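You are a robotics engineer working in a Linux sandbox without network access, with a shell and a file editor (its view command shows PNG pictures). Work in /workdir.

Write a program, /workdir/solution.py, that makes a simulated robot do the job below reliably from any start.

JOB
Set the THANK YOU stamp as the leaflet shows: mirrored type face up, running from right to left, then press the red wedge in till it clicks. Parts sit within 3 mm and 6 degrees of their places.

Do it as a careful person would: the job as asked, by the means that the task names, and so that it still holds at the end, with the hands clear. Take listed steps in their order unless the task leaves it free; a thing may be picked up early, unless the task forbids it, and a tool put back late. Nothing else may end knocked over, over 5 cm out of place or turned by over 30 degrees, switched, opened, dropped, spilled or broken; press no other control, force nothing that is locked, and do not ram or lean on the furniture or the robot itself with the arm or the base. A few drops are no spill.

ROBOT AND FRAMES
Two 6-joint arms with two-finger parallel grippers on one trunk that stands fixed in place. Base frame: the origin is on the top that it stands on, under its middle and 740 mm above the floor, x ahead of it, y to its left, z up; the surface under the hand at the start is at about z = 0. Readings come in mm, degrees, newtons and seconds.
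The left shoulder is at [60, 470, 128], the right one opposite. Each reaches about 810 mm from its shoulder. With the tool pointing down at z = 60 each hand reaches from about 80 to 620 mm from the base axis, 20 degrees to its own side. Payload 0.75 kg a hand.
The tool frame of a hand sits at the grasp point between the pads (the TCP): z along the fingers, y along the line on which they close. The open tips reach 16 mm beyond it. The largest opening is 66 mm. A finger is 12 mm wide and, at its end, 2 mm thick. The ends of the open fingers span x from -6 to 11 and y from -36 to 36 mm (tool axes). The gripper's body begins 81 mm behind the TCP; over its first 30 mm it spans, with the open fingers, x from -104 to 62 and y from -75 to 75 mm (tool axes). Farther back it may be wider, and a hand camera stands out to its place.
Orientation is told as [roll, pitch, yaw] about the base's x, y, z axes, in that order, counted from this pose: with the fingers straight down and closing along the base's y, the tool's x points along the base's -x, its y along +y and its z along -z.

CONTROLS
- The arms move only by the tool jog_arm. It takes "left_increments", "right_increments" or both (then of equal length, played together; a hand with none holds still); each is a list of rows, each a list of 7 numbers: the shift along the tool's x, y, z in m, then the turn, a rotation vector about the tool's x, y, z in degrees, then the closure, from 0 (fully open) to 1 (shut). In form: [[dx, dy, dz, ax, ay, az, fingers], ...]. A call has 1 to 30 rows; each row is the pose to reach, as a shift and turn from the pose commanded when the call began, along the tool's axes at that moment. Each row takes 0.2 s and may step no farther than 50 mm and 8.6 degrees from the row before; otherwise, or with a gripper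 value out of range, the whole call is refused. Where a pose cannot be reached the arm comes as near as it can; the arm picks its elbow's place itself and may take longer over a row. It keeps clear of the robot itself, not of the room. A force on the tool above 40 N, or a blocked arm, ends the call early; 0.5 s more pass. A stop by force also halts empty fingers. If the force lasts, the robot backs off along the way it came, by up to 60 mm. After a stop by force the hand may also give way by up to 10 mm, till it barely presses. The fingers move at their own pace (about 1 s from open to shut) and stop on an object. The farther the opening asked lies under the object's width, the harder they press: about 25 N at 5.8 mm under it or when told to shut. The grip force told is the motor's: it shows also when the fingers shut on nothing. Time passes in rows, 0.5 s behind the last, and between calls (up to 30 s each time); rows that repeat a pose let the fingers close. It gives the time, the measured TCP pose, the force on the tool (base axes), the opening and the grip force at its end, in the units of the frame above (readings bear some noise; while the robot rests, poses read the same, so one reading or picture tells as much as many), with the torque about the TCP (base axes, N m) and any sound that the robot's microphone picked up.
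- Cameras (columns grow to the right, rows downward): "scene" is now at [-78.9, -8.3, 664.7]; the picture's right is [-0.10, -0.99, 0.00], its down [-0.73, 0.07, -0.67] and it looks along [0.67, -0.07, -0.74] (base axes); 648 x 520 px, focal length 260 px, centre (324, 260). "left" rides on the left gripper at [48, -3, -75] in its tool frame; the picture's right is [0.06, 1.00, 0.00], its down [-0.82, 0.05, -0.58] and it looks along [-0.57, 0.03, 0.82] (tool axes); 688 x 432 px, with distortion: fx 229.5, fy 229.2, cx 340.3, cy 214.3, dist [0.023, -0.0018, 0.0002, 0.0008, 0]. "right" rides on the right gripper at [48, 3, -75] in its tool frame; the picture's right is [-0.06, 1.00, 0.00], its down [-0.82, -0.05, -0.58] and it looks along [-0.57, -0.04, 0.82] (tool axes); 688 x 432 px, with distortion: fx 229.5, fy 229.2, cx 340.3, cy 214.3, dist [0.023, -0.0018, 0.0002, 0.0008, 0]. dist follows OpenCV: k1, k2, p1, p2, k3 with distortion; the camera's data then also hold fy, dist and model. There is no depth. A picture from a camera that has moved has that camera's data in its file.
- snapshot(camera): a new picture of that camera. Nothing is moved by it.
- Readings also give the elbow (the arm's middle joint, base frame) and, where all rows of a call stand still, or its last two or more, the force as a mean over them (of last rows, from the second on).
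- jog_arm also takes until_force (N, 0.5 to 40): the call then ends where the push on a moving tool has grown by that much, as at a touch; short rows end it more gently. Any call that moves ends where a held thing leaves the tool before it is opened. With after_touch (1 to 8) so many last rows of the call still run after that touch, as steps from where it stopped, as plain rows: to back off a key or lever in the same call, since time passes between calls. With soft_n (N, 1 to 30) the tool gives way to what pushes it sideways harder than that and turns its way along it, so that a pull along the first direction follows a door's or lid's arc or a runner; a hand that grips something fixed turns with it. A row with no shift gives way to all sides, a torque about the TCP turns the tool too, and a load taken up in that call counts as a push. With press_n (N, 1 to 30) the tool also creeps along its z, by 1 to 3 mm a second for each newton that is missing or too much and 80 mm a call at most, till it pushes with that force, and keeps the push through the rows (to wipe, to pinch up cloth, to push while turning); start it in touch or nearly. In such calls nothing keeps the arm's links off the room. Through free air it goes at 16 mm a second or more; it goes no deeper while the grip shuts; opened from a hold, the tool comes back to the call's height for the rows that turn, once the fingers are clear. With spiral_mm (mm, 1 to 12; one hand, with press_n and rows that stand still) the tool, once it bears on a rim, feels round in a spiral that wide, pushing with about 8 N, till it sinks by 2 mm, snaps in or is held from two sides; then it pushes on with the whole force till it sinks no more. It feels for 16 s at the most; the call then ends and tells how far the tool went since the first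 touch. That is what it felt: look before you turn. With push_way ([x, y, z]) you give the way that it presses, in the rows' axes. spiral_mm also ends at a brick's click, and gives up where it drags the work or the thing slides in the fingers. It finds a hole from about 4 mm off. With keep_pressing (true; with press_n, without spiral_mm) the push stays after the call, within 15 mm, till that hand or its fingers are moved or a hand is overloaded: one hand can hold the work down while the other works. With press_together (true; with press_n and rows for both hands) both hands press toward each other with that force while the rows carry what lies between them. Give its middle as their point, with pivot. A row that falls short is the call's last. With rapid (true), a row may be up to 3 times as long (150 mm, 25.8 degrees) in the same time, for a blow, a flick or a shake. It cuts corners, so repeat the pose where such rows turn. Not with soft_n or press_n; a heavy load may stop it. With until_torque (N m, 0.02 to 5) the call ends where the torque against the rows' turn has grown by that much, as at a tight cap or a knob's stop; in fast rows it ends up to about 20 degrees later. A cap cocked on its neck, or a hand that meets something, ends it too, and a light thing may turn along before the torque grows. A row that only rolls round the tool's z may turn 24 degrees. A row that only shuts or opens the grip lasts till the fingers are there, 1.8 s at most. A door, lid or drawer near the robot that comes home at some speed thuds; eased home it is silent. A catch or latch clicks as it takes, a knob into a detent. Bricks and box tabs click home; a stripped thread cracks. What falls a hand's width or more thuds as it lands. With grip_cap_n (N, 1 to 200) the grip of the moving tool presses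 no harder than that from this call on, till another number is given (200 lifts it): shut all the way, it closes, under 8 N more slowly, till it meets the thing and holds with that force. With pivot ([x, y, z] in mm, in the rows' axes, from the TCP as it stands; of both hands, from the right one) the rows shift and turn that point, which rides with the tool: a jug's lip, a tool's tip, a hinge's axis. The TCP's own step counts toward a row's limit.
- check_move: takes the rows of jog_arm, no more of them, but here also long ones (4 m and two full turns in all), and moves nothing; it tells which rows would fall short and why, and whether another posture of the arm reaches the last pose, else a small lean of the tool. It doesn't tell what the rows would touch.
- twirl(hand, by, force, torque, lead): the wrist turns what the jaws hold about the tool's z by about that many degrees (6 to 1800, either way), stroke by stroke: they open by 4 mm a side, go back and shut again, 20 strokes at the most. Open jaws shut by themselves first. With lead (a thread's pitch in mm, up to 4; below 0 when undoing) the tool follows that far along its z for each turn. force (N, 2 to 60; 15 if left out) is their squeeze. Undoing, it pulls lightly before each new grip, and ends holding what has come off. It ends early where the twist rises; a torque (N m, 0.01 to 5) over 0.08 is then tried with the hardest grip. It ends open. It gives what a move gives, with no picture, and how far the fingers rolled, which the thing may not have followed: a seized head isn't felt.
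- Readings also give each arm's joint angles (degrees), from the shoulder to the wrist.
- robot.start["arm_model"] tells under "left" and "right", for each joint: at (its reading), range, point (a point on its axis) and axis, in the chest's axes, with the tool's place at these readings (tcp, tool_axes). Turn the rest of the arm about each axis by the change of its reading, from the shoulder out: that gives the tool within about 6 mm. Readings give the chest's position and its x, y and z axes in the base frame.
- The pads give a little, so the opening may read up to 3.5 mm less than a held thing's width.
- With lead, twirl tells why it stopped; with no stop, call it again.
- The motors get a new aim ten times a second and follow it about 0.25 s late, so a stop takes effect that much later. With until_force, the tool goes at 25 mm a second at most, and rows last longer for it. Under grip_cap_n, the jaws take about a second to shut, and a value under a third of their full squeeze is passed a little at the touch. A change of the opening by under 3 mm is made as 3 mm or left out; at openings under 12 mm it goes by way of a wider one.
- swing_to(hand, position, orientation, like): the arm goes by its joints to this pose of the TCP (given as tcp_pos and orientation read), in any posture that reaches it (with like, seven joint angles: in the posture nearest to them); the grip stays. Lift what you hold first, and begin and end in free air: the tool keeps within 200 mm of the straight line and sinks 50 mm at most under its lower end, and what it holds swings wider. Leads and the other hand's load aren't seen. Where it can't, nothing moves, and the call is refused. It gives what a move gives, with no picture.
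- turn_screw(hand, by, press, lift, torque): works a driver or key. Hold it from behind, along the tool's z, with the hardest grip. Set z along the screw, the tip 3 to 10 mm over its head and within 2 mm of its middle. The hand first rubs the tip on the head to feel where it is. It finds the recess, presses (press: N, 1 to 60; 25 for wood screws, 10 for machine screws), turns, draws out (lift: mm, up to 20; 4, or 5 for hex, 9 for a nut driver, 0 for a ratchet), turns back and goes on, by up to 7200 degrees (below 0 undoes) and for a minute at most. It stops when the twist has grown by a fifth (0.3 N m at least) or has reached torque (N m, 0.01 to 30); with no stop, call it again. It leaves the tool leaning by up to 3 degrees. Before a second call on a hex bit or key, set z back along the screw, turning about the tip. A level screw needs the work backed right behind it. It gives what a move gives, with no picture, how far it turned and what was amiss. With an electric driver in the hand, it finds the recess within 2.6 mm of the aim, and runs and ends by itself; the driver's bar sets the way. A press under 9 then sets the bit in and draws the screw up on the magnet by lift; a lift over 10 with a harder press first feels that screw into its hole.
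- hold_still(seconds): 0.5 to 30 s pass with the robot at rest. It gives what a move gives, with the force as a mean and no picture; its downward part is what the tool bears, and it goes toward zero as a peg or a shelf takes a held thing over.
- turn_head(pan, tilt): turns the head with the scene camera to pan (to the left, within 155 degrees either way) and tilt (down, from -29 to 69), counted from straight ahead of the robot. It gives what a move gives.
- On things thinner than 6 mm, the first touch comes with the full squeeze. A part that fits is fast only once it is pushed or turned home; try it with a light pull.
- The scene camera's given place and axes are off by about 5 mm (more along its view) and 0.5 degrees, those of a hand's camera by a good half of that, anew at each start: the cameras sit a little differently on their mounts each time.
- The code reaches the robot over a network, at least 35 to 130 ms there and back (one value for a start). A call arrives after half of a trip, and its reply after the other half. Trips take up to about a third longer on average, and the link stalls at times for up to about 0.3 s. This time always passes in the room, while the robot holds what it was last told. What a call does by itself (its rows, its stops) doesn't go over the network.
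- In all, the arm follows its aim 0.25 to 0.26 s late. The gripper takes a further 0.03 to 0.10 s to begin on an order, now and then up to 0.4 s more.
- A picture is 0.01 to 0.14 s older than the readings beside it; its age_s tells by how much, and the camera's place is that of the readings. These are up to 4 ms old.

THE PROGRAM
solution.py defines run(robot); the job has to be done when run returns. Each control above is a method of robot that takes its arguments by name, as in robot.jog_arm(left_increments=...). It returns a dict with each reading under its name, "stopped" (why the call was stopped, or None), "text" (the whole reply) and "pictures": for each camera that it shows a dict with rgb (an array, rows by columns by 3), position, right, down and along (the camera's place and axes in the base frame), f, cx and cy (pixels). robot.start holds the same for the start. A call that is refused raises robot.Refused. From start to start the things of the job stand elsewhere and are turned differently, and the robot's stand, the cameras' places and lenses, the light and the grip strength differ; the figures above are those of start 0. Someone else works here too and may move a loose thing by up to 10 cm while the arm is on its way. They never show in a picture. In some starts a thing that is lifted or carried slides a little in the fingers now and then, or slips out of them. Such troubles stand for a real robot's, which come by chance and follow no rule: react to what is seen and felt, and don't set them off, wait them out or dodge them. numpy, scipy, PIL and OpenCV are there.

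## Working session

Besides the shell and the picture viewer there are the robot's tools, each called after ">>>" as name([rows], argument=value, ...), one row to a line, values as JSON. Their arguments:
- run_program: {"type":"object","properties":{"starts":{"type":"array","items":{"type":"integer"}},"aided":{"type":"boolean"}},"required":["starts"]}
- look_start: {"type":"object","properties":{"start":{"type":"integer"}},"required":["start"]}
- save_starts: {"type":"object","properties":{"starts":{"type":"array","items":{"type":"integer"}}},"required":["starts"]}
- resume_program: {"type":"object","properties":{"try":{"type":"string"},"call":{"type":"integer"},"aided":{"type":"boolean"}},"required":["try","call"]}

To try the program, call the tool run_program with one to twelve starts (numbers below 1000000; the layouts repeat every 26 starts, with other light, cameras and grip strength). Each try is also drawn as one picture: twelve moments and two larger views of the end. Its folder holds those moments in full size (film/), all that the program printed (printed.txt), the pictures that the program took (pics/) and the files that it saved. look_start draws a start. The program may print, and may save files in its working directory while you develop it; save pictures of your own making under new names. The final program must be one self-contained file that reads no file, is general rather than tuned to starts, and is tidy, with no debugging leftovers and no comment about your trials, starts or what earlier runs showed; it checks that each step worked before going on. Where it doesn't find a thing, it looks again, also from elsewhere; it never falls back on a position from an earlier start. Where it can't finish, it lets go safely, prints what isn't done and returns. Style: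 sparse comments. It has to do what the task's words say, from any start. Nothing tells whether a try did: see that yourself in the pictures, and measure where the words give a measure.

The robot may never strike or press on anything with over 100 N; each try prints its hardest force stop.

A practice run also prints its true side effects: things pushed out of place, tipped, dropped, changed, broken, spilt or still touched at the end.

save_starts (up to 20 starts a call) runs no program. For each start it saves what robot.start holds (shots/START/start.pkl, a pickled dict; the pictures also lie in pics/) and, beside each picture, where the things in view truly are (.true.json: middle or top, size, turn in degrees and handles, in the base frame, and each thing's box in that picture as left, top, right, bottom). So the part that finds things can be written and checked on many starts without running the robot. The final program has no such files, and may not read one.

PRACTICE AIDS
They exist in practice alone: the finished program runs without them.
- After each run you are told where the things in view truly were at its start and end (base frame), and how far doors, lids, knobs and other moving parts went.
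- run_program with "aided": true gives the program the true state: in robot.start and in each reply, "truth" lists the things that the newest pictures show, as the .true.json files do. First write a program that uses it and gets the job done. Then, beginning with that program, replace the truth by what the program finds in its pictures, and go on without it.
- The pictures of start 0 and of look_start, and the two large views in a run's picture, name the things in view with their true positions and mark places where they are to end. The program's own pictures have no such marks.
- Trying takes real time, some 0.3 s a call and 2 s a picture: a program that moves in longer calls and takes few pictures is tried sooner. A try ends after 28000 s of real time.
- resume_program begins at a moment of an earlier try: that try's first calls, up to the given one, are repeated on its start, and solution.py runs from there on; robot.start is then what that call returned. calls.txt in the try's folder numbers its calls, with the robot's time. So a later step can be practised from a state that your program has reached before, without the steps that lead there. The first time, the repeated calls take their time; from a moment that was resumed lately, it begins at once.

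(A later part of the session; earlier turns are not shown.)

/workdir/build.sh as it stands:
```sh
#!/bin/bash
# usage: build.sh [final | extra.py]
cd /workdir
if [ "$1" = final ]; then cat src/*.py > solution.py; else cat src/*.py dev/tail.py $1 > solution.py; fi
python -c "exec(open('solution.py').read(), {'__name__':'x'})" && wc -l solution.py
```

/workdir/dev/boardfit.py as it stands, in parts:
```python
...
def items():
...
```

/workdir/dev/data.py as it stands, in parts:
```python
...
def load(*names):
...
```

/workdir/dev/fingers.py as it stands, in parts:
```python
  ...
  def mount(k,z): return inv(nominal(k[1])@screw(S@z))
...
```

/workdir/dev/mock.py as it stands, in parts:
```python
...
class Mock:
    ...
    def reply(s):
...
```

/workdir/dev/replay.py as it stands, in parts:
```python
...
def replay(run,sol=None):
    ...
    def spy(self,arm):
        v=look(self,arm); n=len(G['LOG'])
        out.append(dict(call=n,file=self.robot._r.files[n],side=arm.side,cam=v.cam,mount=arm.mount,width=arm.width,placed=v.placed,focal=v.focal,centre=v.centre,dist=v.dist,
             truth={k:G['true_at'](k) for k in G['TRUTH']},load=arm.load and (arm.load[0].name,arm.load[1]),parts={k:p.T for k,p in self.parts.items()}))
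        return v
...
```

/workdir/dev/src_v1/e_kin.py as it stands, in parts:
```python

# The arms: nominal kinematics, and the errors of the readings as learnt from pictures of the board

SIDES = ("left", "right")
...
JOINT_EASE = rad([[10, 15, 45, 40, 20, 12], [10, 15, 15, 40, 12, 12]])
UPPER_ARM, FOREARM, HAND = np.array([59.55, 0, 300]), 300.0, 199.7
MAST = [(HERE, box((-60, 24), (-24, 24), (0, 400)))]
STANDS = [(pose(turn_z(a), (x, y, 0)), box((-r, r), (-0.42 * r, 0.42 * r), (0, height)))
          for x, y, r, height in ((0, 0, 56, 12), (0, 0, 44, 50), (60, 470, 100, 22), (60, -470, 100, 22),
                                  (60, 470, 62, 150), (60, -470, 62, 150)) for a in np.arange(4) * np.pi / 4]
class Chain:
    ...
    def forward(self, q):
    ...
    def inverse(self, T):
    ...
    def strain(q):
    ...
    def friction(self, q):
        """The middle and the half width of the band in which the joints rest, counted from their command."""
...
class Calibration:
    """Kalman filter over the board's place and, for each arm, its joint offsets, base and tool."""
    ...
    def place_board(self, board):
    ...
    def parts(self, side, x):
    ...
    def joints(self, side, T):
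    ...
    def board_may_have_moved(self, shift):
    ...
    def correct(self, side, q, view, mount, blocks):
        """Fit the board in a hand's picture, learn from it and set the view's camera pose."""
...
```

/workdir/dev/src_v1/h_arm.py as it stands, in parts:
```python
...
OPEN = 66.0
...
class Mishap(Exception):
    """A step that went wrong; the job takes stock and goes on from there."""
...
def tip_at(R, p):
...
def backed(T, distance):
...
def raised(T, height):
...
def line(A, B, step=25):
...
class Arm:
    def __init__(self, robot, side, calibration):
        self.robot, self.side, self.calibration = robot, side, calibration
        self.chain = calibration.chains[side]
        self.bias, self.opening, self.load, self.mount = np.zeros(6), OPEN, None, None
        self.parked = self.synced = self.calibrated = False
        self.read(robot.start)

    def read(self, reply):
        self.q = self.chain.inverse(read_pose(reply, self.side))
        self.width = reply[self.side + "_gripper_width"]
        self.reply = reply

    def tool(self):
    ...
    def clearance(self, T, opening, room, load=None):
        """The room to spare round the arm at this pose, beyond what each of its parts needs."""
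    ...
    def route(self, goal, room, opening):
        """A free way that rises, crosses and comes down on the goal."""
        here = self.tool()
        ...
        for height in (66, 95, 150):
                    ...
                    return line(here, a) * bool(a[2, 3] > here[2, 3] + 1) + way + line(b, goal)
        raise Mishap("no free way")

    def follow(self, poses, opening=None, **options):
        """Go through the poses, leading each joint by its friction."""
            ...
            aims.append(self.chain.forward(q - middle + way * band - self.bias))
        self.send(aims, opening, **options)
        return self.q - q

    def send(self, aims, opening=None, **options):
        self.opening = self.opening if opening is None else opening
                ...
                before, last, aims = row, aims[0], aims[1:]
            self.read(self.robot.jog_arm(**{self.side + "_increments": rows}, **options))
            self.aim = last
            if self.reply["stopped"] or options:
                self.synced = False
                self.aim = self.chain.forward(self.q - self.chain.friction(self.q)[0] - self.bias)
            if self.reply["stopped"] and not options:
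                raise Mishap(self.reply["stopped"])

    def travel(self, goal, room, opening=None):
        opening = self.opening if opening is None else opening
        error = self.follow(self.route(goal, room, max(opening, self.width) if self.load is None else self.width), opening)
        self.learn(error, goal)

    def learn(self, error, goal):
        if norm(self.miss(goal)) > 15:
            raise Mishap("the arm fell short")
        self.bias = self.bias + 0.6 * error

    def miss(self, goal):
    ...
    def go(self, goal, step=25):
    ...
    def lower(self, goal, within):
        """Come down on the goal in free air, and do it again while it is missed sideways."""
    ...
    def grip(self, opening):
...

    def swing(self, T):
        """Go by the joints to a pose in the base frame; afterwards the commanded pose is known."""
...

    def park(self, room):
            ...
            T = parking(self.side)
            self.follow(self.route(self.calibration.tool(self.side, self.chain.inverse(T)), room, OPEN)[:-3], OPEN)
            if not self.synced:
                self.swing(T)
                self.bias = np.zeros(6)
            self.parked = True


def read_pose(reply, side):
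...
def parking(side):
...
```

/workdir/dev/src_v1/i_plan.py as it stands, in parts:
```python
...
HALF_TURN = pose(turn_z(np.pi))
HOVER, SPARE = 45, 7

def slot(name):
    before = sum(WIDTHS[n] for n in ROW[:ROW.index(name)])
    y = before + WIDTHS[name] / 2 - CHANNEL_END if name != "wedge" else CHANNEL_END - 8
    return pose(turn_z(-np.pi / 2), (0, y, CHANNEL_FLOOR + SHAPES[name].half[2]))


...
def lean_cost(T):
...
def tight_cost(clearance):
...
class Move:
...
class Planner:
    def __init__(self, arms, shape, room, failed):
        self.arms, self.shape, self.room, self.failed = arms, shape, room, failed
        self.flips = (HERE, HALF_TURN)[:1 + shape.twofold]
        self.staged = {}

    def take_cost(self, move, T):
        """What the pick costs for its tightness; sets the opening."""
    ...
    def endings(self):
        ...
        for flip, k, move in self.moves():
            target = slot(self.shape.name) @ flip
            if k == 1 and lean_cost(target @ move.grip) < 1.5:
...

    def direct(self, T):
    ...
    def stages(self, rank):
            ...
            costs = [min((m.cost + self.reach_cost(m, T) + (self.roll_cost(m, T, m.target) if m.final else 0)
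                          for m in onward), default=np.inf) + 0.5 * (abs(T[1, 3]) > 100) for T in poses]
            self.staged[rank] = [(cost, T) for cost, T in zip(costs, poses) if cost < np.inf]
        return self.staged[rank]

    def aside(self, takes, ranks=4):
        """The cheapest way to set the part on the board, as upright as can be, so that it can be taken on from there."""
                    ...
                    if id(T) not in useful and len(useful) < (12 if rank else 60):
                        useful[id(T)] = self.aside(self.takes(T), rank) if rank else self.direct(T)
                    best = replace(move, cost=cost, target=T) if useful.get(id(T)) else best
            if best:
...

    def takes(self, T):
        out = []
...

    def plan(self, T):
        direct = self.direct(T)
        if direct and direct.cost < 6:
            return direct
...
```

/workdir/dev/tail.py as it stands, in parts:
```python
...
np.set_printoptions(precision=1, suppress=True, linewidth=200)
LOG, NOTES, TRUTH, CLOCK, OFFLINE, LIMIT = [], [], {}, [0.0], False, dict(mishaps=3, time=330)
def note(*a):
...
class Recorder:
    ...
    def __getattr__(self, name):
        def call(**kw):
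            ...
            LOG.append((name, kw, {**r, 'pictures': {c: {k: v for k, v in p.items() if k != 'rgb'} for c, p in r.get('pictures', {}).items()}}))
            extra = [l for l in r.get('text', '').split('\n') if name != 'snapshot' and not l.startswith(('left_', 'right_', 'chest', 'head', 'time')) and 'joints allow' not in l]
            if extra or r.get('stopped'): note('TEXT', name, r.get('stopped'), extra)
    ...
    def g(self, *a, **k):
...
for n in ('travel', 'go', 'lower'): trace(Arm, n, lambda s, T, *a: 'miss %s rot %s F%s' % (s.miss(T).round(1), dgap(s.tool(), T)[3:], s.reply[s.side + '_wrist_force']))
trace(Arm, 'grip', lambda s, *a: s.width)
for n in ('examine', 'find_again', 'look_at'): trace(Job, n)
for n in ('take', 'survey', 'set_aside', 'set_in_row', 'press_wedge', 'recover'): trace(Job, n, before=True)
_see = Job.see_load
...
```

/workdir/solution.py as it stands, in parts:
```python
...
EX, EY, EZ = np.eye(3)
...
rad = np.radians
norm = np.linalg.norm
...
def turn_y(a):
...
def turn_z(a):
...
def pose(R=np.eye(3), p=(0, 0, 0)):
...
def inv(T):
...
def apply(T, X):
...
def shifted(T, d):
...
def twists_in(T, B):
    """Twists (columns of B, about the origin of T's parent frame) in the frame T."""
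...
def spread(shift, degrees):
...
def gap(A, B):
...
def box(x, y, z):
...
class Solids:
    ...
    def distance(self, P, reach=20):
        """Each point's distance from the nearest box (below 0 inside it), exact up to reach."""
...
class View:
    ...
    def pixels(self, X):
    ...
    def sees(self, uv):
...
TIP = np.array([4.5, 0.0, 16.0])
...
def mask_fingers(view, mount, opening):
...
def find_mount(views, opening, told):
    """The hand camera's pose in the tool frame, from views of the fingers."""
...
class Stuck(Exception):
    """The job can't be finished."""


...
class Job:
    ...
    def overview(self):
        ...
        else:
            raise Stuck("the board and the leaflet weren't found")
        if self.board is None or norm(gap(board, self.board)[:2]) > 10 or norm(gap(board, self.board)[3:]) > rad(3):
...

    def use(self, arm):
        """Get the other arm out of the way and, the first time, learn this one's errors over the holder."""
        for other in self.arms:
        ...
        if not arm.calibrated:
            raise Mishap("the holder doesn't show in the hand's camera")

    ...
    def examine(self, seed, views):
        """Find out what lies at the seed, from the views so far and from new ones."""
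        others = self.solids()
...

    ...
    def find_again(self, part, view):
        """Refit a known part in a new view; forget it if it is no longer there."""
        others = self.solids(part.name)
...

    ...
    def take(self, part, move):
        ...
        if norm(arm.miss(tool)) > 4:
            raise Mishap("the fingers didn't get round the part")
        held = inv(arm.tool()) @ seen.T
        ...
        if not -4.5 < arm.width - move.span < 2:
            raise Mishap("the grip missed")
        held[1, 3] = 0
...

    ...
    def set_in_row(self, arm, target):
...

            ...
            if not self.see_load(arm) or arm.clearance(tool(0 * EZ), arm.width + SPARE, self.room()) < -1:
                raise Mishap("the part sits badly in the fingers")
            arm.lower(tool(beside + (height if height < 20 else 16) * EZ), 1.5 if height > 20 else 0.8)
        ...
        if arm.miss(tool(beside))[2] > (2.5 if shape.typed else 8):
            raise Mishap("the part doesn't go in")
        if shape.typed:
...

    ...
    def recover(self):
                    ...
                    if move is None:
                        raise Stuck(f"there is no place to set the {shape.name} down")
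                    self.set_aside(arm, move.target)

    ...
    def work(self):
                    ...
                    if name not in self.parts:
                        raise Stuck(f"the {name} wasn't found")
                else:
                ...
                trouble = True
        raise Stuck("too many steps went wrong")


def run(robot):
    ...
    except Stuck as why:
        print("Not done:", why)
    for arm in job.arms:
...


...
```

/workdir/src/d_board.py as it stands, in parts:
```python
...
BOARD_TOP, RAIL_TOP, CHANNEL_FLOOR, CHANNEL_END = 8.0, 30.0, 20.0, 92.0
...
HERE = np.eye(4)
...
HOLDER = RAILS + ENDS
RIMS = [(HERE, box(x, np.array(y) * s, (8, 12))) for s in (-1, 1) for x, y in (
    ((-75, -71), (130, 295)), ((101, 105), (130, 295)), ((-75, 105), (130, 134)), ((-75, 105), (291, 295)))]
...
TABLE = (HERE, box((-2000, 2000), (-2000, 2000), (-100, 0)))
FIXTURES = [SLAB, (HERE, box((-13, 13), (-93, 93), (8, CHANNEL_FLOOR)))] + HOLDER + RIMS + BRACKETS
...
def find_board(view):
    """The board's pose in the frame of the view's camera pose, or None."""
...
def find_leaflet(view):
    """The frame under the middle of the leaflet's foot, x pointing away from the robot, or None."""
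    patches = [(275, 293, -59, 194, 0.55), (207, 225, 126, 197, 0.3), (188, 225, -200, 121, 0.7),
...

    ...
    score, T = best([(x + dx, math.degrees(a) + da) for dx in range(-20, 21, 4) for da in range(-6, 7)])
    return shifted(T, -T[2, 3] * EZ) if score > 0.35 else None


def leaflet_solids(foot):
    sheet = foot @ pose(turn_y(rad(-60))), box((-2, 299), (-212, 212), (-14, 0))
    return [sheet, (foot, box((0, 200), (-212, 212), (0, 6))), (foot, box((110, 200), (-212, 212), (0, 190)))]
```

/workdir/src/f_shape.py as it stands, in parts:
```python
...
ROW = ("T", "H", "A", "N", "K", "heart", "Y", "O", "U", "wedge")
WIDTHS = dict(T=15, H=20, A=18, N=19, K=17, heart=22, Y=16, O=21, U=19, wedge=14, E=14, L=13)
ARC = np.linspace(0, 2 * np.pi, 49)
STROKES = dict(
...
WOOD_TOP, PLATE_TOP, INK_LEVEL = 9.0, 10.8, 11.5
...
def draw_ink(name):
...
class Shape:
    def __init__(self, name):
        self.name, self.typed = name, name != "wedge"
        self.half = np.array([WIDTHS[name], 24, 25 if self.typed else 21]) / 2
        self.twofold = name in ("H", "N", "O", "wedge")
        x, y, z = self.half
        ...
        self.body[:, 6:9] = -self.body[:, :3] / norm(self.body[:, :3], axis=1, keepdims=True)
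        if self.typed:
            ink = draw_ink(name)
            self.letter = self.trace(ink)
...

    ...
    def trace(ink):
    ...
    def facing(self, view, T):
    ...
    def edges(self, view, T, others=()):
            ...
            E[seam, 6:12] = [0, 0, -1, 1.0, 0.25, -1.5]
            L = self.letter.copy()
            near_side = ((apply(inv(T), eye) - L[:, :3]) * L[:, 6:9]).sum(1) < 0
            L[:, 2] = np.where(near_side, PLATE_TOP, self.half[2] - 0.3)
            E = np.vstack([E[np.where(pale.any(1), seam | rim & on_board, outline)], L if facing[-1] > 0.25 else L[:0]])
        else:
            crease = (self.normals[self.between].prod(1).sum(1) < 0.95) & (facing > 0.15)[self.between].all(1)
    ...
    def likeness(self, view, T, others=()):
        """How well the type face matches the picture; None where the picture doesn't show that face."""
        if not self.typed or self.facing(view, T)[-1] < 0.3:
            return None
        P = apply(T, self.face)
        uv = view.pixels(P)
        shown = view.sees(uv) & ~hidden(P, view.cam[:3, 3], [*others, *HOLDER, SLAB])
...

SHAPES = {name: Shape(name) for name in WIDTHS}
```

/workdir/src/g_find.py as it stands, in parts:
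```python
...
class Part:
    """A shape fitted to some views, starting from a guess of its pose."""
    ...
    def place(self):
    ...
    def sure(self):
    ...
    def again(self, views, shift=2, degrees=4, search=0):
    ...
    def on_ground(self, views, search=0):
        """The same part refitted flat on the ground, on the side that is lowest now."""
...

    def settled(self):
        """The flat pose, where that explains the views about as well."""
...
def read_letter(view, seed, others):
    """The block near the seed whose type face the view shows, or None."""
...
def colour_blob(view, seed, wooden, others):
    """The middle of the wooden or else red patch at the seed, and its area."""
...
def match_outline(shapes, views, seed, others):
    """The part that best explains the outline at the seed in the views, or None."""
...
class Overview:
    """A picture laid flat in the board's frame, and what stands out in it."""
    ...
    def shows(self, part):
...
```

```bash
cd /workdir && cp -r src dev/src_v2 && python - <<'EOF'
import re
def sub(f, a, b, n=1):
    s=open(f).read(); assert s.count(a)>=1,(f,a); assert n==0 or s.count(a)==n,(f,a,s.count(a)); open(f,'w').write(s.replace(a,b))
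f='src/f_shape.py'
sub(f,'''    def __init__(self, name):
        self.name, self.typed = name, name != "wedge"
        self.half = np.array([WIDTHS[name], 24, 25 if self.typed else 21]) / 2
''','''    def __init__(self, name, width):
        self.name, self.typed, self.letter = name, name != "wedge", None
        self.half = np.array([width, 24, 25 if self.typed else 21]) / 2
''')
sub(f,'''        if self.typed:
            ink = draw_ink(name)''','''        if self.typed and name != UNREAD:
            ink = draw_ink(name)''')
sub(f,'''            L = self.letter.copy()
            near_side = ((apply(inv(T), eye) - L[:, :3]) * L[:, 6:9]).sum(1) < 0
            L[:, 2] = np.where(near_side, PLATE_TOP, self.half[2] - 0.3)
            E = np.vstack([E[np.where(pale.any(1), seam | rim & on_board, outline)], L if facing[-1] > 0.25 else L[:0]])
''','''            E = E[np.where(pale.any(1), seam | rim & on_board, outline)]
            if self.letter is not None and facing[-1] > 0.25:
                L = self.letter.copy()
                near_side = ((apply(inv(T), eye) - L[:, :3]) * L[:, 6:9]).sum(1) < 0
                L[:, 2] = np.where(near_side, PLATE_TOP, self.half[2] - 0.3)
                E = np.vstack([E, L])
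''')
sub(f,"if not self.typed or self.facing(view, T)[-1] < 0.3:","if self.letter is None or self.facing(view, T)[-1] < 0.3:")
sub(f,"SHAPES = {name: Shape(name) for name in WIDTHS}","SHAPES = {name: Shape(name, width) for name, width in WIDTHS.items()}\nUNREAD_SHAPES = {name: Shape(UNREAD, WIDTHS[name]) for name in ROW[:-1]}")
sub(f,'ARC = np.linspace','UNREAD = "unread block"\nARC = np.linspace')

f='src/h_arm.py'
sub(f,'''        self.width = reply[self.side + "_gripper_width"]
        self.reply = reply
''','''        self.width, self.push = reply[self.side + "_gripper_width"], reply[self.side + "_wrist_force"][2]
        self.clicked = self.clicked or "click" in reply.get("text", "").lower()
        self.reply = reply
''')
sub(f,"self.parked = self.synced = self.calibrated = False","self.parked = self.synced = self.calibrated = self.clicked = False")
sub(f,"def follow(self, poses, opening=None, **options):","def follow(self, poses, opening=None):")
sub(f,"self.send(aims, opening, **options)","self.send(aims, opening)")
sub(f,"def send(self, aims, opening=None, **options):","def send(self, aims, opening=None):")
sub(f,'''            self.read(self.robot.jog_arm(**{self.side + "_increments": rows}, **options))
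            self.aim = last
            if self.reply["stopped"] or options:
                self.synced = False
                self.aim = self.chain.forward(self.q - self.chain.friction(self.q)[0] - self.bias)
            if self.reply["stopped"] and not options:
                raise Mishap(self.reply["stopped"])
''','''            self.read(self.robot.jog_arm(**{self.side + "_increments": rows}))
            self.aim = last
            if self.reply["stopped"]:
                self.aim, self.synced = self.chain.forward(self.q), False
                raise Mishap(self.reply["stopped"])
''')
sub(f,'''        if norm(self.miss(goal)) > 15:
            raise Mishap("the arm fell short")
        self.bias = self.bias + 0.6 * error
''','''        if norm(self.miss(goal)) > 15 or self.miss(goal)[2] > 4 and self.push > 9:
            raise Mishap("something is in the arm's way")
        self.bias = np.clip(self.bias + 0.6 * error, -rad(1.5), rad(1.5))
''')
sub(f,'''    def swing(self, T):''','''    def press(self, most):
        """Push straight down, harder step by step till it clicks, and ease off by the same way."""
        def height(q):
            return apply(self.chain.forward(q), TIP)[2]
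        start, top, way = self.aim, height(self.q), [self.aim]
        give = np.array([top - height(self.q + d) for d in np.eye(6) * 1e-4]) / 1e-4 / JOINT_STIFFNESS
        for force in range(4, 48, 4):
            sunk = shifted(start, EZ * max(-10, min(0, height(self.q) - top)))
            way.append(self.chain.forward(self.chain.inverse(sunk) + force * give))
            self.send(way[-1:] * 3)
            if self.clicked or self.push > most:
                break
        self.send(way[-2::-1])

    def lift(self):
        """Rise clear of the work after a mishap, and make the commanded pose known again."""
        rise = max(0, 75 - apply(self.tool(), TIP)[2])
        self.send(line(self.aim, shifted(self.aim, EZ * (rise + 5))))
        self.bias = np.zeros(6)
        if not self.synced:
            self.swing(self.chain.forward(self.q - self.chain.friction(self.q)[0]))

    def swing(self, T):''')
sub(f,'''            if not self.synced:
                self.swing(T)
                self.bias = np.zeros(6)
            self.parked = True
''','''            self.parked = True
''')
sub('src/e_kin.py',"UPPER_ARM, FOREARM","JOINT_STIFFNESS = np.array([260, 260, 260, 120, 120, 60]) * 1e3\nUPPER_ARM, FOREARM")

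f='src/i_plan.py'
sub(f,'''    before = sum(WIDTHS[n] for n in ROW[:ROW.index(name)])
    y = before + WIDTHS[name] / 2 - CHANNEL_END if name != "wedge" else CHANNEL_END - 8
    return''','''    y = sum(WIDTHS[n] + PLAY for n in ROW[:ROW.index(name)]) + WIDTHS[name] / 2 - CHANNEL_END
    return''')
sub(f,"HOVER, SPARE = 45, 7","HOVER, SPARE, PLAY = 45, 7, 0.3")
sub(f,'''    def __init__(self, arms, shape, room, failed):
        self.arms, self.shape, self.room, self.failed = arms, shape, room, failed
''','''    def __init__(self, arms, shape, room, failed=(), anyhow=False):
        self.arms, self.shape, self.room, self.failed, self.anyhow = arms, shape, room, failed, anyhow
''')
sub(f,"target = slot(self.shape.name) @ flip",'target = slot(self.shape.name if self.shape.name in ROW else "K") @ flip')
sub(f,'''                          for m in onward), default=np.inf) + 0.5 * (abs(T[1, 3]) > 100) for T in poses]
''','''                          for m in onward), default=np.inf) + 0.5 * (abs(T[1, 3]) > 100) for T in poses]
            costs = np.minimum(costs, 20 if self.anyhow else np.inf)
''')
sub(f,'''                        useful[id(T)] = self.aside(self.takes(T), rank) if rank else self.direct(T)
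''','''                        useful[id(T)] = self.anyhow or self.leads_on(T, rank)
''')
sub(f,'''    def takes(self, T):''','''    def leads_on(self, T, rank):
        """Whether the part gets further from this pose, even if it comes to rest a little turned."""
        turned = (pose(turn_z(rad(a)) @ T[:3, :3], T[:3, 3]) for a in (-6, 6))
        return all(self.aside(self.takes(P), rank) if rank else self.direct(P) for P in turned)

    def takes(self, T):''')
sub(f,"        direct = self.direct(T)\n","        direct = self.direct(T) if self.shape.name in ROW else None\n")

f='src/g_find.py'
sub(f,'''    def settled(self):''','''    def refit(self, view, others):
        """The part as a new view shows it, helped by the old ones where they agree; None if it isn't there."""
        self.others = others
        seen = self.again([view], 2.5, 4, 10).again([view])
        if seen.sure() and self.views:
            both = seen.again([*self.views[-2:], view])
            seen = both if both.sure() and both.quality > 0.9 * min(seen.quality, self.quality) else seen
        seen = seen.settled()
        if self.flat and not (seen.flat and seen.sure()):
            flat = self.on_ground([view], 10)
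            seen = flat if flat.sure() and (flat.score > seen.score - 0.12 or not seen.sure()) else seen
        return seen if seen.sure() else None

    def settled(self):''')
EOF
cat > src/j_job.py <<'EOF'


# The job

HEAD_POSES = ((0, 55), (25, 50), (-25, 50), (0, 68))
SWEEP = [(x, y * s, 15.0) for s in (-1, 1) for y in (100, 300) for x in (-110, 20, 140)]


class Stuck(Exception):
    """The job can't be finished."""


def is_set(part):
    gaps = [gap(part.T, slot(part.name) @ flip) for flip in (HERE, HALF_TURN)[:1 + part.shape.twofold]]
    limits, angle = ((2.2, 4.5, 2), 5) if part.shape.typed else ((2.5, 4, 9), 12)
    return bool(np.all(np.abs(gaps[0][:3]) < limits)) and min(norm(g[3:]) for g in gaps) < rad(angle)


def in_holder(p):
    return abs(p[0]) < 24 and abs(p[1]) < 102


def way_to(view, p):
    return (view.cam[:3, 3] - p) / norm(view.cam[:3, 3] - p)


def shows_well(view, p):
    round_it = p + np.array(list(itertools.product((-17, 17), (-17, 17), (-10, 14))))
    return norm(view.cam[:3, 3] - p) < 220 and way_to(view, p)[2] > 0.6 and view.sees(view.pixels(round_it)).all()


class Job:
    def __init__(self, robot):
        self.robot = robot
        self.calibration = Calibration()
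        self.arms = [Arm(robot, side, self.calibration) for side in SIDES]
        self.parts, self.unknown, self.empty, self.failed = [], [], [], []
        self.board = self.leaflet = self.first_overview = self.surveyed = None
        self.presses = 0

    def named(self, name):
        return next((p for p in self.parts if p.name == name), None)

    def missing(self):
        return [name for name in SHAPES if not self.named(name)]

    def remember(self, part):
        if part:
            self.parts = [p for p in self.parts if p.name != part.name or p.name == UNREAD] + [part]
        return part

    def forget(self, part):
        self.parts = [p for p in self.parts if p is not part]

    def solids(self, without=None):
        return [p.solid for p in self.parts if p is not without]

    def standing(self, boxes):
        back = inv(self.calibration.board())
        return [(back @ T, corners) for T, corners in boxes]

    def room(self, without=None):
        unknown = [(pose(p=p), box((-18, 18), (-18, 18), (-20, 16))) for p in self.unknown]
        return Solids([TABLE, *FIXTURES, *self.leaflet, *self.standing(MAST + STANDS), *self.solids(without), *unknown])

    # Looking

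    def picture(self, camera):
        return View(self.robot.snapshot(camera=camera)["pictures"][camera])

    def get_ready(self):
        start = self.robot.start
        for arm in self.arms:
            view = View(start["pictures"][arm.side])
            told = inv(read_pose(start, arm.side)) @ view.cam
            arm.swing(parking(arm.side))
            arm.parked = True
            arm.mount = find_mount([view, self.picture(arm.side)], arm.width, told)

    def overview(self):
        for arm in self.arms:
            arm.park(self.room)
        for head in (None, *HEAD_POSES):
            if head:
                self.turn_head(*head)
            view = self.picture("scene")
            board = find_board(view)
            if board is not None:
                view.cam = inv(board) @ view.cam
                if self.board is None or norm(gap(board, self.board) / np.r_[[12] * 3, [rad(3)] * 3]) > 1.5:
                    self.calibration.place_board(board)
                    self.board, self.leaflet, self.first_overview, self.parts, self.empty = board, None, None, [], []
                    for arm in self.arms:
                        arm.calibrated = False
                self.leaflet = self.leaflet or find_leaflet(view)
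                if self.leaflet:
                    overview = Overview(view, board, self.leaflet + self.standing(STANDS), self.first_overview)
                    self.first_overview = self.first_overview or overview
                    return overview
        raise Stuck("the board and the leaflet weren't found")

    def turn_head(self, pan, tilt):
        self.robot.turn_head(pan=pan, tilt=tilt)
        self.first_overview = None

    def use(self, arm):
        """Get the other arm out of the way and, the first time, learn this one's errors over the holder."""
        for other in self.arms:
            if other is not arm:
                other.park(self.room)
        s, good = -arm.chain.sign, 0
        for azimuth, lean, p in ((180, 0, (0, 60, 95)), (100, 15, (0, 70, 80)), (140, 0, (-20, 110, 120)),
                                 (200, 10, (0, 90, 140)), (90, 0, (-30, 150, 110))):
            T = tip_at(facing(s * azimuth, lean), np.array(p) * [1, s, 1])
            if not arm.calibrated and arm.route(T, self.room(), OPEN):
                arm.travel(T, self.room(), OPEN)
                good += self.look(arm).placed
                arm.calibrated = good == 2
        if not arm.calibrated:
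            raise Mishap("the holder doesn't show in the hand's camera")

    def look(self, arm):
        view = self.picture(arm.side)
        mask_fingers(view, arm.mount, arm.width)
        held = [(arm.tool() @ arm.load[1], arm.load[0].box)] if arm.load else []
        self.calibration.board_may_have_moved(0.15)
        view.placed = self.calibration.correct(arm.side, arm.q, view, arm.mount, self.solids() + held)
        return view

    def look_at(self, p, dislike=None):
        """A picture of the place from above, or else from the side that is disliked least; None if there's none."""
        angles = ((48, 25), (42, 8), (30, 0)) if dislike else ((12, 0), (25, 15), (40, 25))
        options = []
        for arm, azimuth, (k, (zenith, lean)) in itertools.product(self.arms, range(0, 360, 30), enumerate(angles)):
            way, R = turn_z(rad(azimuth)) @ turn_y(rad(zenith)) @ EZ, facing(azimuth, lean)
            to_tip = R @ (TIP - arm.mount[:3, 3])
            T = tip_at(R, p + way * max((64 - p[2] - to_tip[2]) / way[2], 0 if dislike else 185) + to_tip)
            cost = arm.strain(T) + 0.4 * abs(arm.joints(T) - arm.q).max() + arm.parked + 0.2 * k * k
            options.append((cost + (dislike(way) if dislike else 0), arm, T))
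        room = self.room()
        for cost, arm, T in sorted(options, key=lambda o: o[0])[:20]:
            if cost < 10 and arm.clearance(T, OPEN, room) > 6 and arm.route(T, room, OPEN):
                self.use(arm)
                arm.travel(T, room, OPEN)
                return self.look(arm)
        return None

    def examine(self, seed, views):
        """Find out what lies at the seed, from the views so far and from new ones."""
        def dislike(way):
            if part and part.name == UNREAD:
                return 12 * max(0, 0.75 - way @ part.T[:3, 2]) + 10 * any(norm(way - way_to(v, seed)) < 0.3 for v in shots)
            return sum(9 * math.exp(-3 * norm(way - way_to(v, seed)) ** 2) for v in shots)
        others, part = self.solids(), None
        shots = sorted((v for v in views if shows_well(v, seed)), key=lambda v: norm(v.cam[:3, 3] - seed))[:1]
        for count in range(1, 5):
            if len(shots) < count:
                view = self.look_at(seed, dislike if shots else None)
                if view is None:
                    break
                shots.append(view)
                views.append(view)
            letter = read_letter(shots[-1], seed, others)
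            if letter and letter.flat and letter.T[2, 2] > 0.9 and letter.match > 0.8:
                return letter
            if count == 1:
                part = letter
                continue
            for guess in (p for p in (letter, part) if p and p.name != UNREAD):
                guess = guess.again(shots, 2.5, 8, 10).again(shots).settled()
                if guess.sure():
                    return guess
            wedge = "wedge" in self.missing() and match_outline([SHAPES["wedge"]], shots, seed, others)
            if wedge:
                return wedge
            if max(colour_blob(v, seed, wooden, others + HOLDER + RIMS)[1] for v in shots for wooden in (0, 1)) < 60:
                self.empty.append(seed)
                return None
            shapes = {WIDTHS[n]: UNREAD_SHAPES[n] for n in self.missing() if n in UNREAD_SHAPES}
            part = match_outline(list(shapes.values()), shots, seed, others) if shapes else None
            seed = part.place if part else seed
            if part and (count > 2 or part.T[2, 2] < -0.7):
                return part
        return part if len(shots) > 1 else None

    def explain(self, seeds_left, views=()):
        """Examine seeds till all parts are known; seeds_left leaves out what the known ones explain."""
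        views, done = list(views), []
        while len(self.parts) < len(SHAPES) and len(done) < 40:
            seeds = [s for s in seeds_left() if all(norm((s - d)[:2]) > 12 for d in done + self.empty + self.unknown)]
            if not seeds:
                break
            done.append(min(seeds, key=lambda s: norm(s - done[-1])) if done else seeds[0])
            if not self.remember(self.examine(done[-1], views)):
                self.unknown.append(done[-1])
            known = [p.place for p in self.parts] + self.empty
            self.unknown = [s for s in self.unknown if all(norm((s - p)[:2]) > 20 for p in known)]

    def survey(self, name):
        """Take stock of the table, and search ever more widely while the named part is missing."""
        def lacking():
            return not (self.named(name) or name != "wedge" and self.named(UNREAD))
        overview = self.overview()
        self.parts = [p for p in self.parts if overview.shows(p) or in_holder(p.place)]
        self.unknown = []
        self.explain(lambda: overview.seeds(self.solids(), 0.45))
        if lacking():
            self.explain(lambda: overview.seeds(self.solids(), 0.2))
        if lacking():
            self.empty, self.unknown = [], []
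            along_holder = [np.array([0.0, y, 33]) for y in range(-84, 85, 21)]
            self.explain(lambda: [s for s in along_holder if self.room().distance((s + 3 * EZ)[None])[0] > 0])
        for head in HEAD_POSES[:3]:
            if lacking():
                self.turn_head(*head)
                overview = self.overview()
                self.explain(lambda: overview.seeds(self.solids(), 0.3))
        for p in SWEEP:
            view = lacking() and self.look_at(np.array(p))
            if view:
                near = Overview(view, self.board, self.leaflet + self.standing(STANDS))
                self.explain(lambda: [s for s in near.seeds(self.solids(), 0.3) if norm(s - p) < 140], [view])
        if lacking():
            raise Stuck(f"the {name} wasn't found")
        if len(self.parts) == len(SHAPES):
            self.unknown = []
        self.surveyed = name

    def find_again(self, part, view):
        """Refit a known part in a new view; forget it if it is no longer there."""
        self.forget(part)
        seen = part.refit(view, self.solids())
        if seen is None or seen.name == UNREAD and seen.shape.facing(view, seen.T)[-1] > 0.5:
            seen = read_letter(view, part.place, self.solids()) or (seen if seen and seen.T[2, 2] < 0.7 else None)
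        return self.remember(seen)

    def check_row(self, view):
        for part in [p for p in self.parts if in_holder(p.place) and shows_well(view, p.place)]:
            part.views = []
            seen = part.refit(view, self.solids(part))
            self.forget(part)
            self.remember(seen if seen and is_set(seen) else self.examine(part.place, []))

    # Handling

    def take(self, part, move):
        arm = move.arm
        self.use(arm)
        self.failed.append(move.key)
        arm.travel(backed(part.T @ move.grip, HOVER), self.room(), move.opening)
        seen = self.find_again(part, self.look(arm))
        if seen is None or seen.name != part.name:
            self.surveyed = None
            return False
        planner = Planner(self.arms, part.shape, self.room(seen))
        if norm(gap(seen.T, part.T) / np.r_[[6] * 3, [rad(12)] * 3]) > 1 or planner.take_cost(move, seen.T) == np.inf:
            return False
        tool = seen.T @ move.grip
        arm.follow(line(arm.tool(), backed(tool, 30), 14), move.opening)
        arm.lower(backed(tool, 17), 1.2)
        self.forget(seen)
        arm.go(tool, 8)
        if norm(arm.miss(tool)) > 4:
            raise Mishap("the fingers didn't get round the part")
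        held = inv(arm.tool()) @ seen.T
        arm.grip(0)
        if not -4.5 < arm.width - move.span < 3:
            raise Mishap("the grip missed")
        held[1, 3] = 0
        arm.load = part.shape, pose(inv(move.grip)[:3, :3], held[:3, 3])
        self.failed.pop()
        return True

    def see_load(self, arm):
        """Measure how the part sits between the fingers; tells whether both it and the board showed."""
        view = self.look(arm)
        shape, held = arm.load
        tool = view.cam @ inv(arm.mount)
        for wide in (1, 2):
            B = twists_in(pose(held[:3, :3]), spread([2.5 * wide, 0.5, 2.5 * wide], [1.2, 6 * wide, 1.2]))
            part = Part(shape, [view], Part(shape, [view], tool @ held, B, [], 20 * wide).T, 0.7 * B / wide, [])
            if part.sure():
                arm.load = shape, inv(tool) @ part.T
                return view.placed
        return False

    def let_go(self, arm):
        shape, held = arm.load
        T, arm.load = arm.tool() @ held, None
        arm.grip(arm.width + 1 + SPARE)
        self.calibration.board_may_have_moved(0.5)
        arm.go(shifted(arm.tool(), 42 * EZ))
        view = self.look(arm)
        expected = Part(shape, [view], T, spread(1.5, 2), self.solids()).settled()
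        expected.views = []
        seen = self.find_again(expected, view)
        if not seen or not seen.flat or in_holder(seen.place) and not (seen.name in ROW and is_set(seen)):
            self.forget(seen)
            self.remember(self.examine(T[:3, 3], []))

    def set_aside(self, arm, target):
        arm.travel(shifted(target, 20 * EZ) @ inv(arm.load[1]), self.room())
        self.see_load(arm)
        tool = target @ inv(arm.load[1])
        arm.lower(shifted(tool, 7 * EZ), 3)
        arm.go(shifted(tool, -1.2 * EZ), 5)
        self.let_go(arm)

    def set_in_row(self, arm, target):
        """Lower the part a little short of the row's end, and slide a block up against it."""
        def tool(dy, dz):
            return shifted(target, (0, dy, dz)) @ inv(arm.load[1])
        shape = arm.load[0]
        last = [p.place[1] - slot(p.name)[1, 3] for p in map(self.named, ROW[:ROW.index(shape.name)][-1:]) if p]
        short = max(last + [0]) + 4 if shape.typed else min(max(last + [0]) / 2, 1)
        arm.travel(tool(short, 33), self.room())
        for height, within in ((17, 1.5), (13, 0.8)):
            if not self.see_load(arm):
                raise Mishap("the part or the holder doesn't show")
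            if arm.clearance(tool(0, 0), arm.width + SPARE, self.room()) < -1 or arm.strain(tool(0, 0)) == np.inf:
                raise Mishap("the part sits badly in the fingers")
            arm.lower(tool(short, height if shape.typed else height + 11), within)
        arm.go(tool(short, 0), 6)
        if arm.miss(tool(short, 0))[2] > (2.5 if shape.typed else 8):
            raise Mishap("the part doesn't go in")
        if shape.typed:
            arm.go(tool(-1.2, 0), 4)
        self.let_go(arm)

    def carry(self, part, move):
        if self.take(part, move):
            (self.set_in_row if move.final else self.set_aside)(move.arm, move.target)

    def way_aside(self, shape, room, takes):
        planners = (Planner(self.arms, shape, room, self.failed, anyhow) for anyhow in (False, True))
        return next(filter(None, (planner.aside(takes(planner)) for planner in planners)), None)

    def clear_away(self, parts):
        """Set aside the first of these parts that can be taken."""
        for part in parts:
            move = self.way_aside(part.shape, self.room(part), lambda planner: planner.takes(part.T))
            if move:
                return self.carry(part, move)
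        raise Stuck("no grip reaches a part that has to be moved")

    def advance(self, name):
        """Take the named part one move nearer to its slot, or make room for that."""
        part = self.named(name) or self.named(UNREAD)
        loose = [p for p in self.parts if p.name in (*ROW[ROW.index(name):], UNREAD)]
        intruders = sorted((p for p in loose if in_holder(p.place)), key=lambda p: -p.place[1])
        if any(p is not part for p in intruders):
            return self.clear_away(intruders)
        move = Planner(self.arms, part.shape, self.room(part), self.failed).plan(part.T)
        if move:
            return self.carry(part, move)
        away = {p: min(norm(p.place - part.place), norm(p.place - slot(name)[:3, 3])) for p in loose if p is not part}
        return self.clear_away([*sorted((p for p in away if away[p] < 70), key=away.get), part])

    def press_wedge(self):
        for y in (-45, 40):
            view = self.look_at(np.array([0.0, y, 33]))
            if view:
                self.check_row(view)
        if self.next_name():
            return
        if self.presses == 4:
            raise Stuck("the wedge doesn't click")
        room = self.room(self.named("wedge"))
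        home = apply(slot("wedge"), SHAPES["wedge"].half * EZ)
        options = [(arm, tip_at(facing(azimuth, lean), home))
                   for arm in self.arms for azimuth in range(0, 360, 15) for lean in (-12, 0, 12, 24)]
        arm, tool = min(options, key=lambda o: o[0].strain(o[1]) + lean_cost(o[1]) + 2 * abs(o[1][1, 0])
                        + 0.004 * norm(self.calibration.frames[o[0].side][0][:3, 3] + o[0].chain.shoulder - home)
                        + tight_cost(o[0].clearance(o[1], 0, room)))
        self.use(arm)
        arm.travel(shifted(tool, 30 * EZ), self.room(), 0)
        wedge = self.named("wedge")
        self.look(arm)
        tool = tip_at(tool[:3, :3], apply(wedge.T, wedge.shape.half * EZ))
        arm.lower(shifted(tool, 6 * EZ), 0.8)
        arm.go(shifted(tool, -EZ), 4)
        self.presses += 1
        arm.press(31 + self.presses)
        self.calibration.board_may_have_moved(1)
        arm.go(shifted(tool, 45 * EZ))
        arm.grip(OPEN)
        self.check_row(self.look(arm))

    def recover(self):
        """Get clear after a mishap, and set down what is still held."""
        self.surveyed = None
        for arm in (arm for arm in self.arms if not arm.parked):
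            if arm.width < 8:
                arm.load = None
            if not arm.load and arm.width > 8:
                arm.grip(min(OPEN, max(arm.width + 5, arm.opening)))
            arm.lift()
            if arm.load:
                self.see_load(arm)
                shape, held = arm.load
                move = self.way_aside(shape, self.room(), lambda planner: [Move(arm, inv(held), arm.width, 0)])
                if move is None:
                    raise Stuck(f"there is no place to set the {shape.name} down")
                self.set_aside(arm, move.target)

    def next_name(self):
        return next((n for n in ROW if not (self.named(n) and is_set(self.named(n)))), None)

    def locked(self):
        return any(arm.clicked for arm in self.arms)

    def work(self):
        self.get_ready()
        trouble = False
        for _ in range(120):
            try:
                if trouble:
                    self.recover()
                    trouble = False
                name = self.next_name()
                if self.locked():
                    return
                if name is None:
                    self.press_wedge()
                elif name != self.surveyed or not (self.named(name) or name != "wedge" and self.named(UNREAD)):
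                    self.survey(name)
                else:
                    self.advance(name)
            except (Mishap, self.robot.Refused):
                trouble = True
        raise Stuck("too many steps went wrong")


def run(robot):
    job = Job(robot)
    try:
        job.work()
    except Stuck as why:
        print("Not done:", why)
    for arm in job.arms:
        arm.park(job.room)
EOF
python - <<'EOF'
def sub(f, a, b, n=1):
    s=open(f).read(); assert s.count(a)>=1,(f,a); assert n==0 or s.count(a)==n,(f,a,s.count(a)); open(f,'w').write(s.replace(a,b))
f='/workdir/src/h_arm.py'
sub(f,'''        """A free way that rises, crosses and comes down on the goal."""''','''        """A free way that rises, crosses and comes down on the goal, or None."""''')
sub(f,'''        raise Mishap("no free way")

    def follow''','''        return None

    def follow''')
sub(f,'''        error = self.follow(self.route(goal, room, max(opening, self.width) if self.load is None else self.width), opening)
        self.learn(error, goal)
''','''        way = self.route(goal, room, max(opening, self.width) if self.load is None else self.width)
        if way is None:
            raise Mishap("there is no free way")
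        self.learn(self.follow(way, opening), goal)
''')
sub(f,'''            self.follow(self.route(self.calibration.tool(self.side, self.chain.inverse(T)), room, OPEN)[:-3], OPEN)
''','''            way = self.route(self.calibration.tool(self.side, self.chain.inverse(T)), room(), OPEN)
            self.follow(way[:-3] if way else line(self.tool(), raised(self.tool(), 150)), OPEN)
            if not way:
                self.swing(T)
''')
f='/workdir/src/d_board.py'
sub(f,'''    """The frame under the middle of the leaflet's foot, x pointing away from the robot, or None."""''','''    """The leaflet and its stand as boxes, or None."""''')
sub(f,'''    return shifted(T, -T[2, 3] * EZ) if score > 0.35 else None


def leaflet_solids(foot):
    sheet = foot @ pose(turn_y(rad(-60))), box((-2, 299), (-212, 212), (-14, 0))
''','''    return leaflet_solids(shifted(T, -T[2, 3] * EZ)) if score > 0.35 else None


def leaflet_solids(foot):
    sheet = foot @ pose(turn_y(rad(-60))), box((-2, 299), (-212, 212), (-14, 0))
''')
f='/workdir/dev/tail.py'
sub(f,"dict(mishaps=3, time=330)","dict(mishaps=5, time=800)")
sub(f,"for n in ('take', 'survey', 'set_aside', 'set_in_row', 'press_wedge', 'recover'):","for n in ('take', 'survey', 'set_aside', 'set_in_row', 'press_wedge', 'recover', 'clear_away', 'check_row'):")
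sub(f,"trace(Arm, 'grip', lambda s, *a: s.width)","trace(Arm, 'grip', lambda s, *a: s.width); trace(Arm, 'press', lambda s, *a: s.clicked)")
sub(f,"'joints allow' not in l]","'joints allow' not in l and 'stops so far' not in l]")
sub('/workdir/dev/replay.py',"parts={k:p.T for k,p in self.parts.items()}","parts={p.name:p.T for p in self.parts}")
EOF
cd /workdir && ./build.sh && python -m pyflakes solution.py 2>/dev/null | head
```

```text
1785 solution.py
```

```bash
cd /workdir && python - <<'EOF'
def sub(f, a, b, n=1):
    s=open(f).read(); assert s.count(a)>=1,(f,a); assert n==0 or s.count(a)==n,(f,a,s.count(a)); open(f,'w').write(s.replace(a,b))
sub('src/j_job.py','''                        + 0.004 * norm(self.calibration.frames[o[0].side][0][:3, 3] + o[0].chain.shoulder - home)
                        + tight_cost(o[0].clearance(o[1], 0, room)))''','''                        + (o[0].side == "right") + tight_cost(o[0].clearance(o[1], 0, room)))''')
EOF
./build.sh
```

```text
1784 solution.py
```

>>> run_program(starts=[7,1,14,13], aided=true)

```text
start 7: the program ran to its end; ended at 199 s after 135 calls; force stops 0; side effects: none; picture: runs/013_start7/film.png
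truly, at the start (base frame, mm): letter t block middle [322.0, 298.0, 12.0], turned 22.0 degrees; letter h block middle [307.0, -304.0, 20.0], turned -96.0 degrees; letter a block middle [201.0, -266.0, 20.0], turned -97.0 degrees; letter n block middle [253.0, 270.0, 12.0], turned -94.0 degrees; letter k block middle [202.0, -357.0, 12.0], turned -106.0 degrees; heart block middle [259.0, 217.0, 20.0], turned -77.0 degrees; letter y block middle [390.0, 247.0, 12.0], turned 115.0 degrees; letter o block middle [157.0, 185.0, 12.0], turned 91.0 degrees; letter u block middle [292.0, -221.0, 20.0], turned -161.0 degrees; locking wedge middle [212.0, -197.0, 15.0], turned 62.0 degrees; leaflet middle [477.0, -21.0, 133.0], turned -89.0 degrees; stamp holder middle [252.0, -43.0, 19.0], turned -90.0 degrees; type board middle [267.0, -43.0, 8.0], turned -90.0 degrees; letter l block middle [307.0, -256.0, 20.0], turned -87.0 degrees; letter e block middle [227.0, 170.0, 20.0], turned -95.0 degrees
truly, at the end (base frame, mm): letter t block middle [252.0, -128.0, 32.0], turned -90.0 degrees; letter h block middle [252.0, -110.0, 32.0], turned -90.0 degrees; letter a block middle [252.0, -91.0, 32.0], turned -90.0 degrees; letter n block middle [252.0, -72.0, 32.0], turned -90.0 degrees; letter k block middle [202.0, -357.0, 12.0], turned -106.0 degrees; heart block middle [259.0, 217.0, 20.0], turned -77.0 degrees; letter y block middle [390.0, 247.0, 12.0], turned 115.0 degrees; letter o block middle [157.0, 185.0, 12.0], turned 91.0 degrees; letter u block middle [292.0, -221.0, 20.0], turned -161.0 degrees; locking wedge middle [212.0, -197.0, 15.0], turned 62.0 degrees; stamp holder middle [252.0, -43.0, 19.0], turned -90.0 degrees; type board middle [267.0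, -43.0, 8.0], turned -90.0 degrees; letter l block middle [307.0, -256.0, 20.0], turned -87.0 degrees; leaflet middle [477.0, -21.0, 133.0], turned -89.0 degrees; letter e block middle [227.0, 170.0, 20.0], turned -95.0 degrees
nd([view], 10)
  File "solution.py", line 743, in on_ground
    guess = put_on_ray(self.views[-1], self.shape, R, self.place)
                       ~~~~~~~~~~^^^^
IndexError: list index out of range

calls 135 sim 198 real 325 cpu 10 mishaps [" 39 set_in_row the part or the holder doesn't s"]

start 1: the program ran to its end; ended at 172 s after 103 calls; force stops 0; side effects: none; picture: runs/013_start1/film.png
truly, at the start (base frame, mm): letter t block middle [241.0, 272.0, 16.0], turned 165.0 degrees; letter h block middle [190.0, -310.0, 20.0], turned 19.0 degrees; letter a block middle [217.0, -196.0, 20.0], turned -180.0 degrees; letter n block middle [207.0, 163.0, 20.0], turned 32.0 degrees; letter k block middle [241.0, -370.0, 12.0], turned -107.0 degrees; heart block middle [282.0, 242.0, 12.0], turned -65.0 degrees; letter y block middle [291.0, 122.0, 12.0], turned 162.0 degrees; letter o block middle [155.0, 299.0, 12.0], turned -82.0 degrees; letter u block middle [142.0, -254.0, 20.0], turned 125.0 degrees; locking wedge middle [102.0, -262.0, 15.0], turned 144.0 degrees; leaflet middle [426.0, -9.0, 133.0], turned -92.0 degrees; stamp holder middle [152.0, -43.0, 19.0], turned -90.0 degrees; type board middle [167.0, -43.0, 8.0], turned -90.0 degrees; letter e block middle [127.0, 170.0, 20.0], turned -95.0 degrees; letter l block middle [207.0, -256.0, 20.0], turned -87.0 degrees
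truly, at the end (base frame, mm): letter t block middle [152.0, -128.0, 32.0], turned -90.0 degrees; letter h block middle [151.0, -108.0, 32.0], turned 90.0 degrees; letter a block middle [217.0, -196.0, 20.0], turned -180.0 degrees; letter n block middle [207.0, 163.0, 20.0], turned 32.0 degrees; letter k block middle [241.0, -370.0, 12.0], turned -107.0 degrees; heart block middle [282.0, 242.0, 12.0], turned -65.0 degrees; letter y block middle [291.0, 122.0, 12.0], turned 162.0 degrees; letter o block middle [155.0, 299.0, 12.0], turned -82.0 degrees; letter u block middle [142.0, -254.0, 20.0], turned 125.0 degrees; locking wedge middle [102.0, -262.0, 15.0], turned 144.0 degrees; stamp holder middle [152.0, -43.0, 19.0], turned -90.0 degrees; type board middle [167.0, -43.0, 8.0], turned -90.0 degrees; letter l block middle [207.0, -256.0, 20.0], turned -87.0 degrees; letter e block middle [127.0, 170.0, 20.0], turned -95.0 degrees; leaflet middle [426.0, -9.0, 133.0], turned -92.0 degrees
nd([view], 10)
  File "solution.py", line 743, in on_ground
    guess = put_on_ray(self.views[-1], self.shape, R, self.place)
                       ~~~~~~~~~~^^^^
IndexError: list index out of range

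calls 103 sim 171 real 268 cpu 10 mishaps [' 82 take the grip missed']

start 14: the program ran to its end; ended at 482 s after 305 calls; force stops 0; side effects: none; picture: runs/013_start14/film.png
truly, at the start (base frame, mm): letter t block middle [195.0, 180.0, 8.0], turned 17.0 degrees; letter h block middle [350.0, -322.0, 12.0], turned 92.0 degrees; letter a block middle [269.0, -321.0, 12.0], turned -60.0 degrees; letter n block middle [443.0, 292.0, 12.0], turned 141.0 degrees; letter k block middle [278.0, -247.0, 20.0], turned 31.0 degrees; heart block middle [447.0, 175.0, 12.0], turned 19.0 degrees; letter y block middle [267.0, 180.0, 20.0], turned -15.0 degrees; letter o block middle [444.0, 225.0, 12.0], turned 108.0 degrees; letter u block middle [403.0, -308.0, 12.0], turned 65.0 degrees; locking wedge middle [278.0, -172.0, 15.0], turned 22.0 degrees; stamp holder middle [302.0, 7.0, 19.0], turned -90.0 degrees; type board middle [317.0, 7.0, 8.0], turned -90.0 degrees; letter l block middle [357.0, -206.0, 20.0], turned -87.0 degrees; letter e block middle [277.0, 220.0, 20.0], turned -95.0 degrees; leaflet middle [580.0, -56.0, 133.0], turned -91.0 degrees
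truly, at the end (base frame, mm): letter t block middle [301.0, -78.0, 32.0], turned -90.0 degrees; letter h block middle [302.0, -60.0, 32.0], turned 90.0 degrees; letter a block middle [302.0, -41.0, 32.0], turned -90.0 degrees; letter n block middle [301.0, -23.0, 32.0], turned 90.0 degrees; letter k block middle [302.0, -4.0, 32.0], turned -90.0 degrees; heart block middle [302.0, 15.0, 32.0], turned -90.0 degrees; letter y block middle [302.0, 35.0, 32.0], turned -90.0 degrees; letter o block middle [302.0, 53.0, 32.0], turned 90.0 degrees; letter u block middle [302.0, 73.0, 32.0], turned -90.0 degrees; locking wedge middle [302.0, 91.0, 32.0], turned -90.0 degrees; stamp holder middle [302.0, 6.0, 19.0], turned -90.0 degrees; type board middle [317.0, 7.0, 8.0], turned -90.0 degrees; letter l block middle [357.0, -206.0, 20.0], turned -87.0 degrees; letter e block middle [277.0, 220.0, 20.0], turned -95.0 degrees; leaflet middle [580.0, -56.0, 133.0], turned -91.0 degrees
nd([view], 10)
  File "solution.py", line 743, in on_ground
    guess = put_on_ray(self.views[-1], self.shape, R, self.place)
                       ~~~~~~~~~~^^^^
IndexError: list index out of range

calls 305 sim 482 real 836 cpu 22 mishaps ["126 set_in_row the part or the holder doesn't s"]

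start 13: the program ran to its end; ended at 240 s after 158 calls; force stops 0; side effects: none; picture: runs/013_start13/film.png
truly, at the start (base frame, mm): letter t block middle [441.0, 306.0, 12.0], turned 146.0 degrees; letter h block middle [185.0, -292.0, 12.0], turned -81.0 degrees; letter a block middle [314.0, -321.0, 12.0], turned -172.0 degrees; letter n block middle [270.0, 352.0, 12.0], turned 11.0 degrees; letter k block middle [382.0, -259.0, 20.0], turned 126.0 degrees; heart block middle [329.0, 177.0, 20.0], turned 25.0 degrees; letter y block middle [439.0, 199.0, 12.0], turned 5.0 degrees; letter o block middle [315.0, 357.0, 12.0], turned 58.0 degrees; letter u block middle [210.0, -201.0, 12.0], turned -11.0 degrees; locking wedge middle [303.0, -211.0, 15.0], turned -63.0 degrees; letter l block middle [357.0, -206.0, 20.0], turned -87.0 degrees; stamp holder middle [302.0, 7.0, 19.0], turned -90.0 degrees; type board middle [317.0, 7.0, 8.0], turned -90.0 degrees; letter e block middle [277.0, 220.0, 20.0], turned -95.0 degrees; leaflet middle [578.0, -89.0, 133.0], turned -92.0 degrees
truly, at the end (base frame, mm): letter t block middle [302.0, -78.0, 32.0], turned -90.0 degrees; letter h block middle [301.0, -60.0, 32.0], turned -90.0 degrees; letter a block middle [302.0, -41.0, 32.0], turned -90.0 degrees; letter n block middle [302.0, -22.0, 32.0], turned -90.0 degrees; letter k block middle [301.0, -4.0, 32.0], turned -90.0 degrees; heart block middle [302.0, 16.0, 32.0], turned -91.0 degrees; letter y block middle [439.0, 199.0, 12.0], turned 5.0 degrees; letter o block middle [315.0, 357.0, 12.0], turned 58.0 degrees; letter u block middle [210.0, -201.0, 12.0], turned -11.0 degrees; locking wedge middle [303.0, -211.0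, 15.0], turned -64.0 degrees; stamp holder middle [302.0, 6.0, 19.0], turned -90.0 degrees; type board middle [317.0, 7.0, 8.0], turned -90.0 degrees; letter e block middle [277.0, 220.0, 20.0], turned -95.0 degrees; letter l block middle [357.0, -206.0, 20.0], turned -87.0 degrees; leaflet middle [578.0, -89.0, 133.0], turned -92.0 degrees
nd([view], 10)
  File "solution.py", line 743, in on_ground
    guess = put_on_ray(self.views[-1], self.shape, R, self.place)
                       ~~~~~~~~~~^^^^
IndexError: list index out of range

calls 158 sim 240 real 404 cpu 11 mishaps []
```

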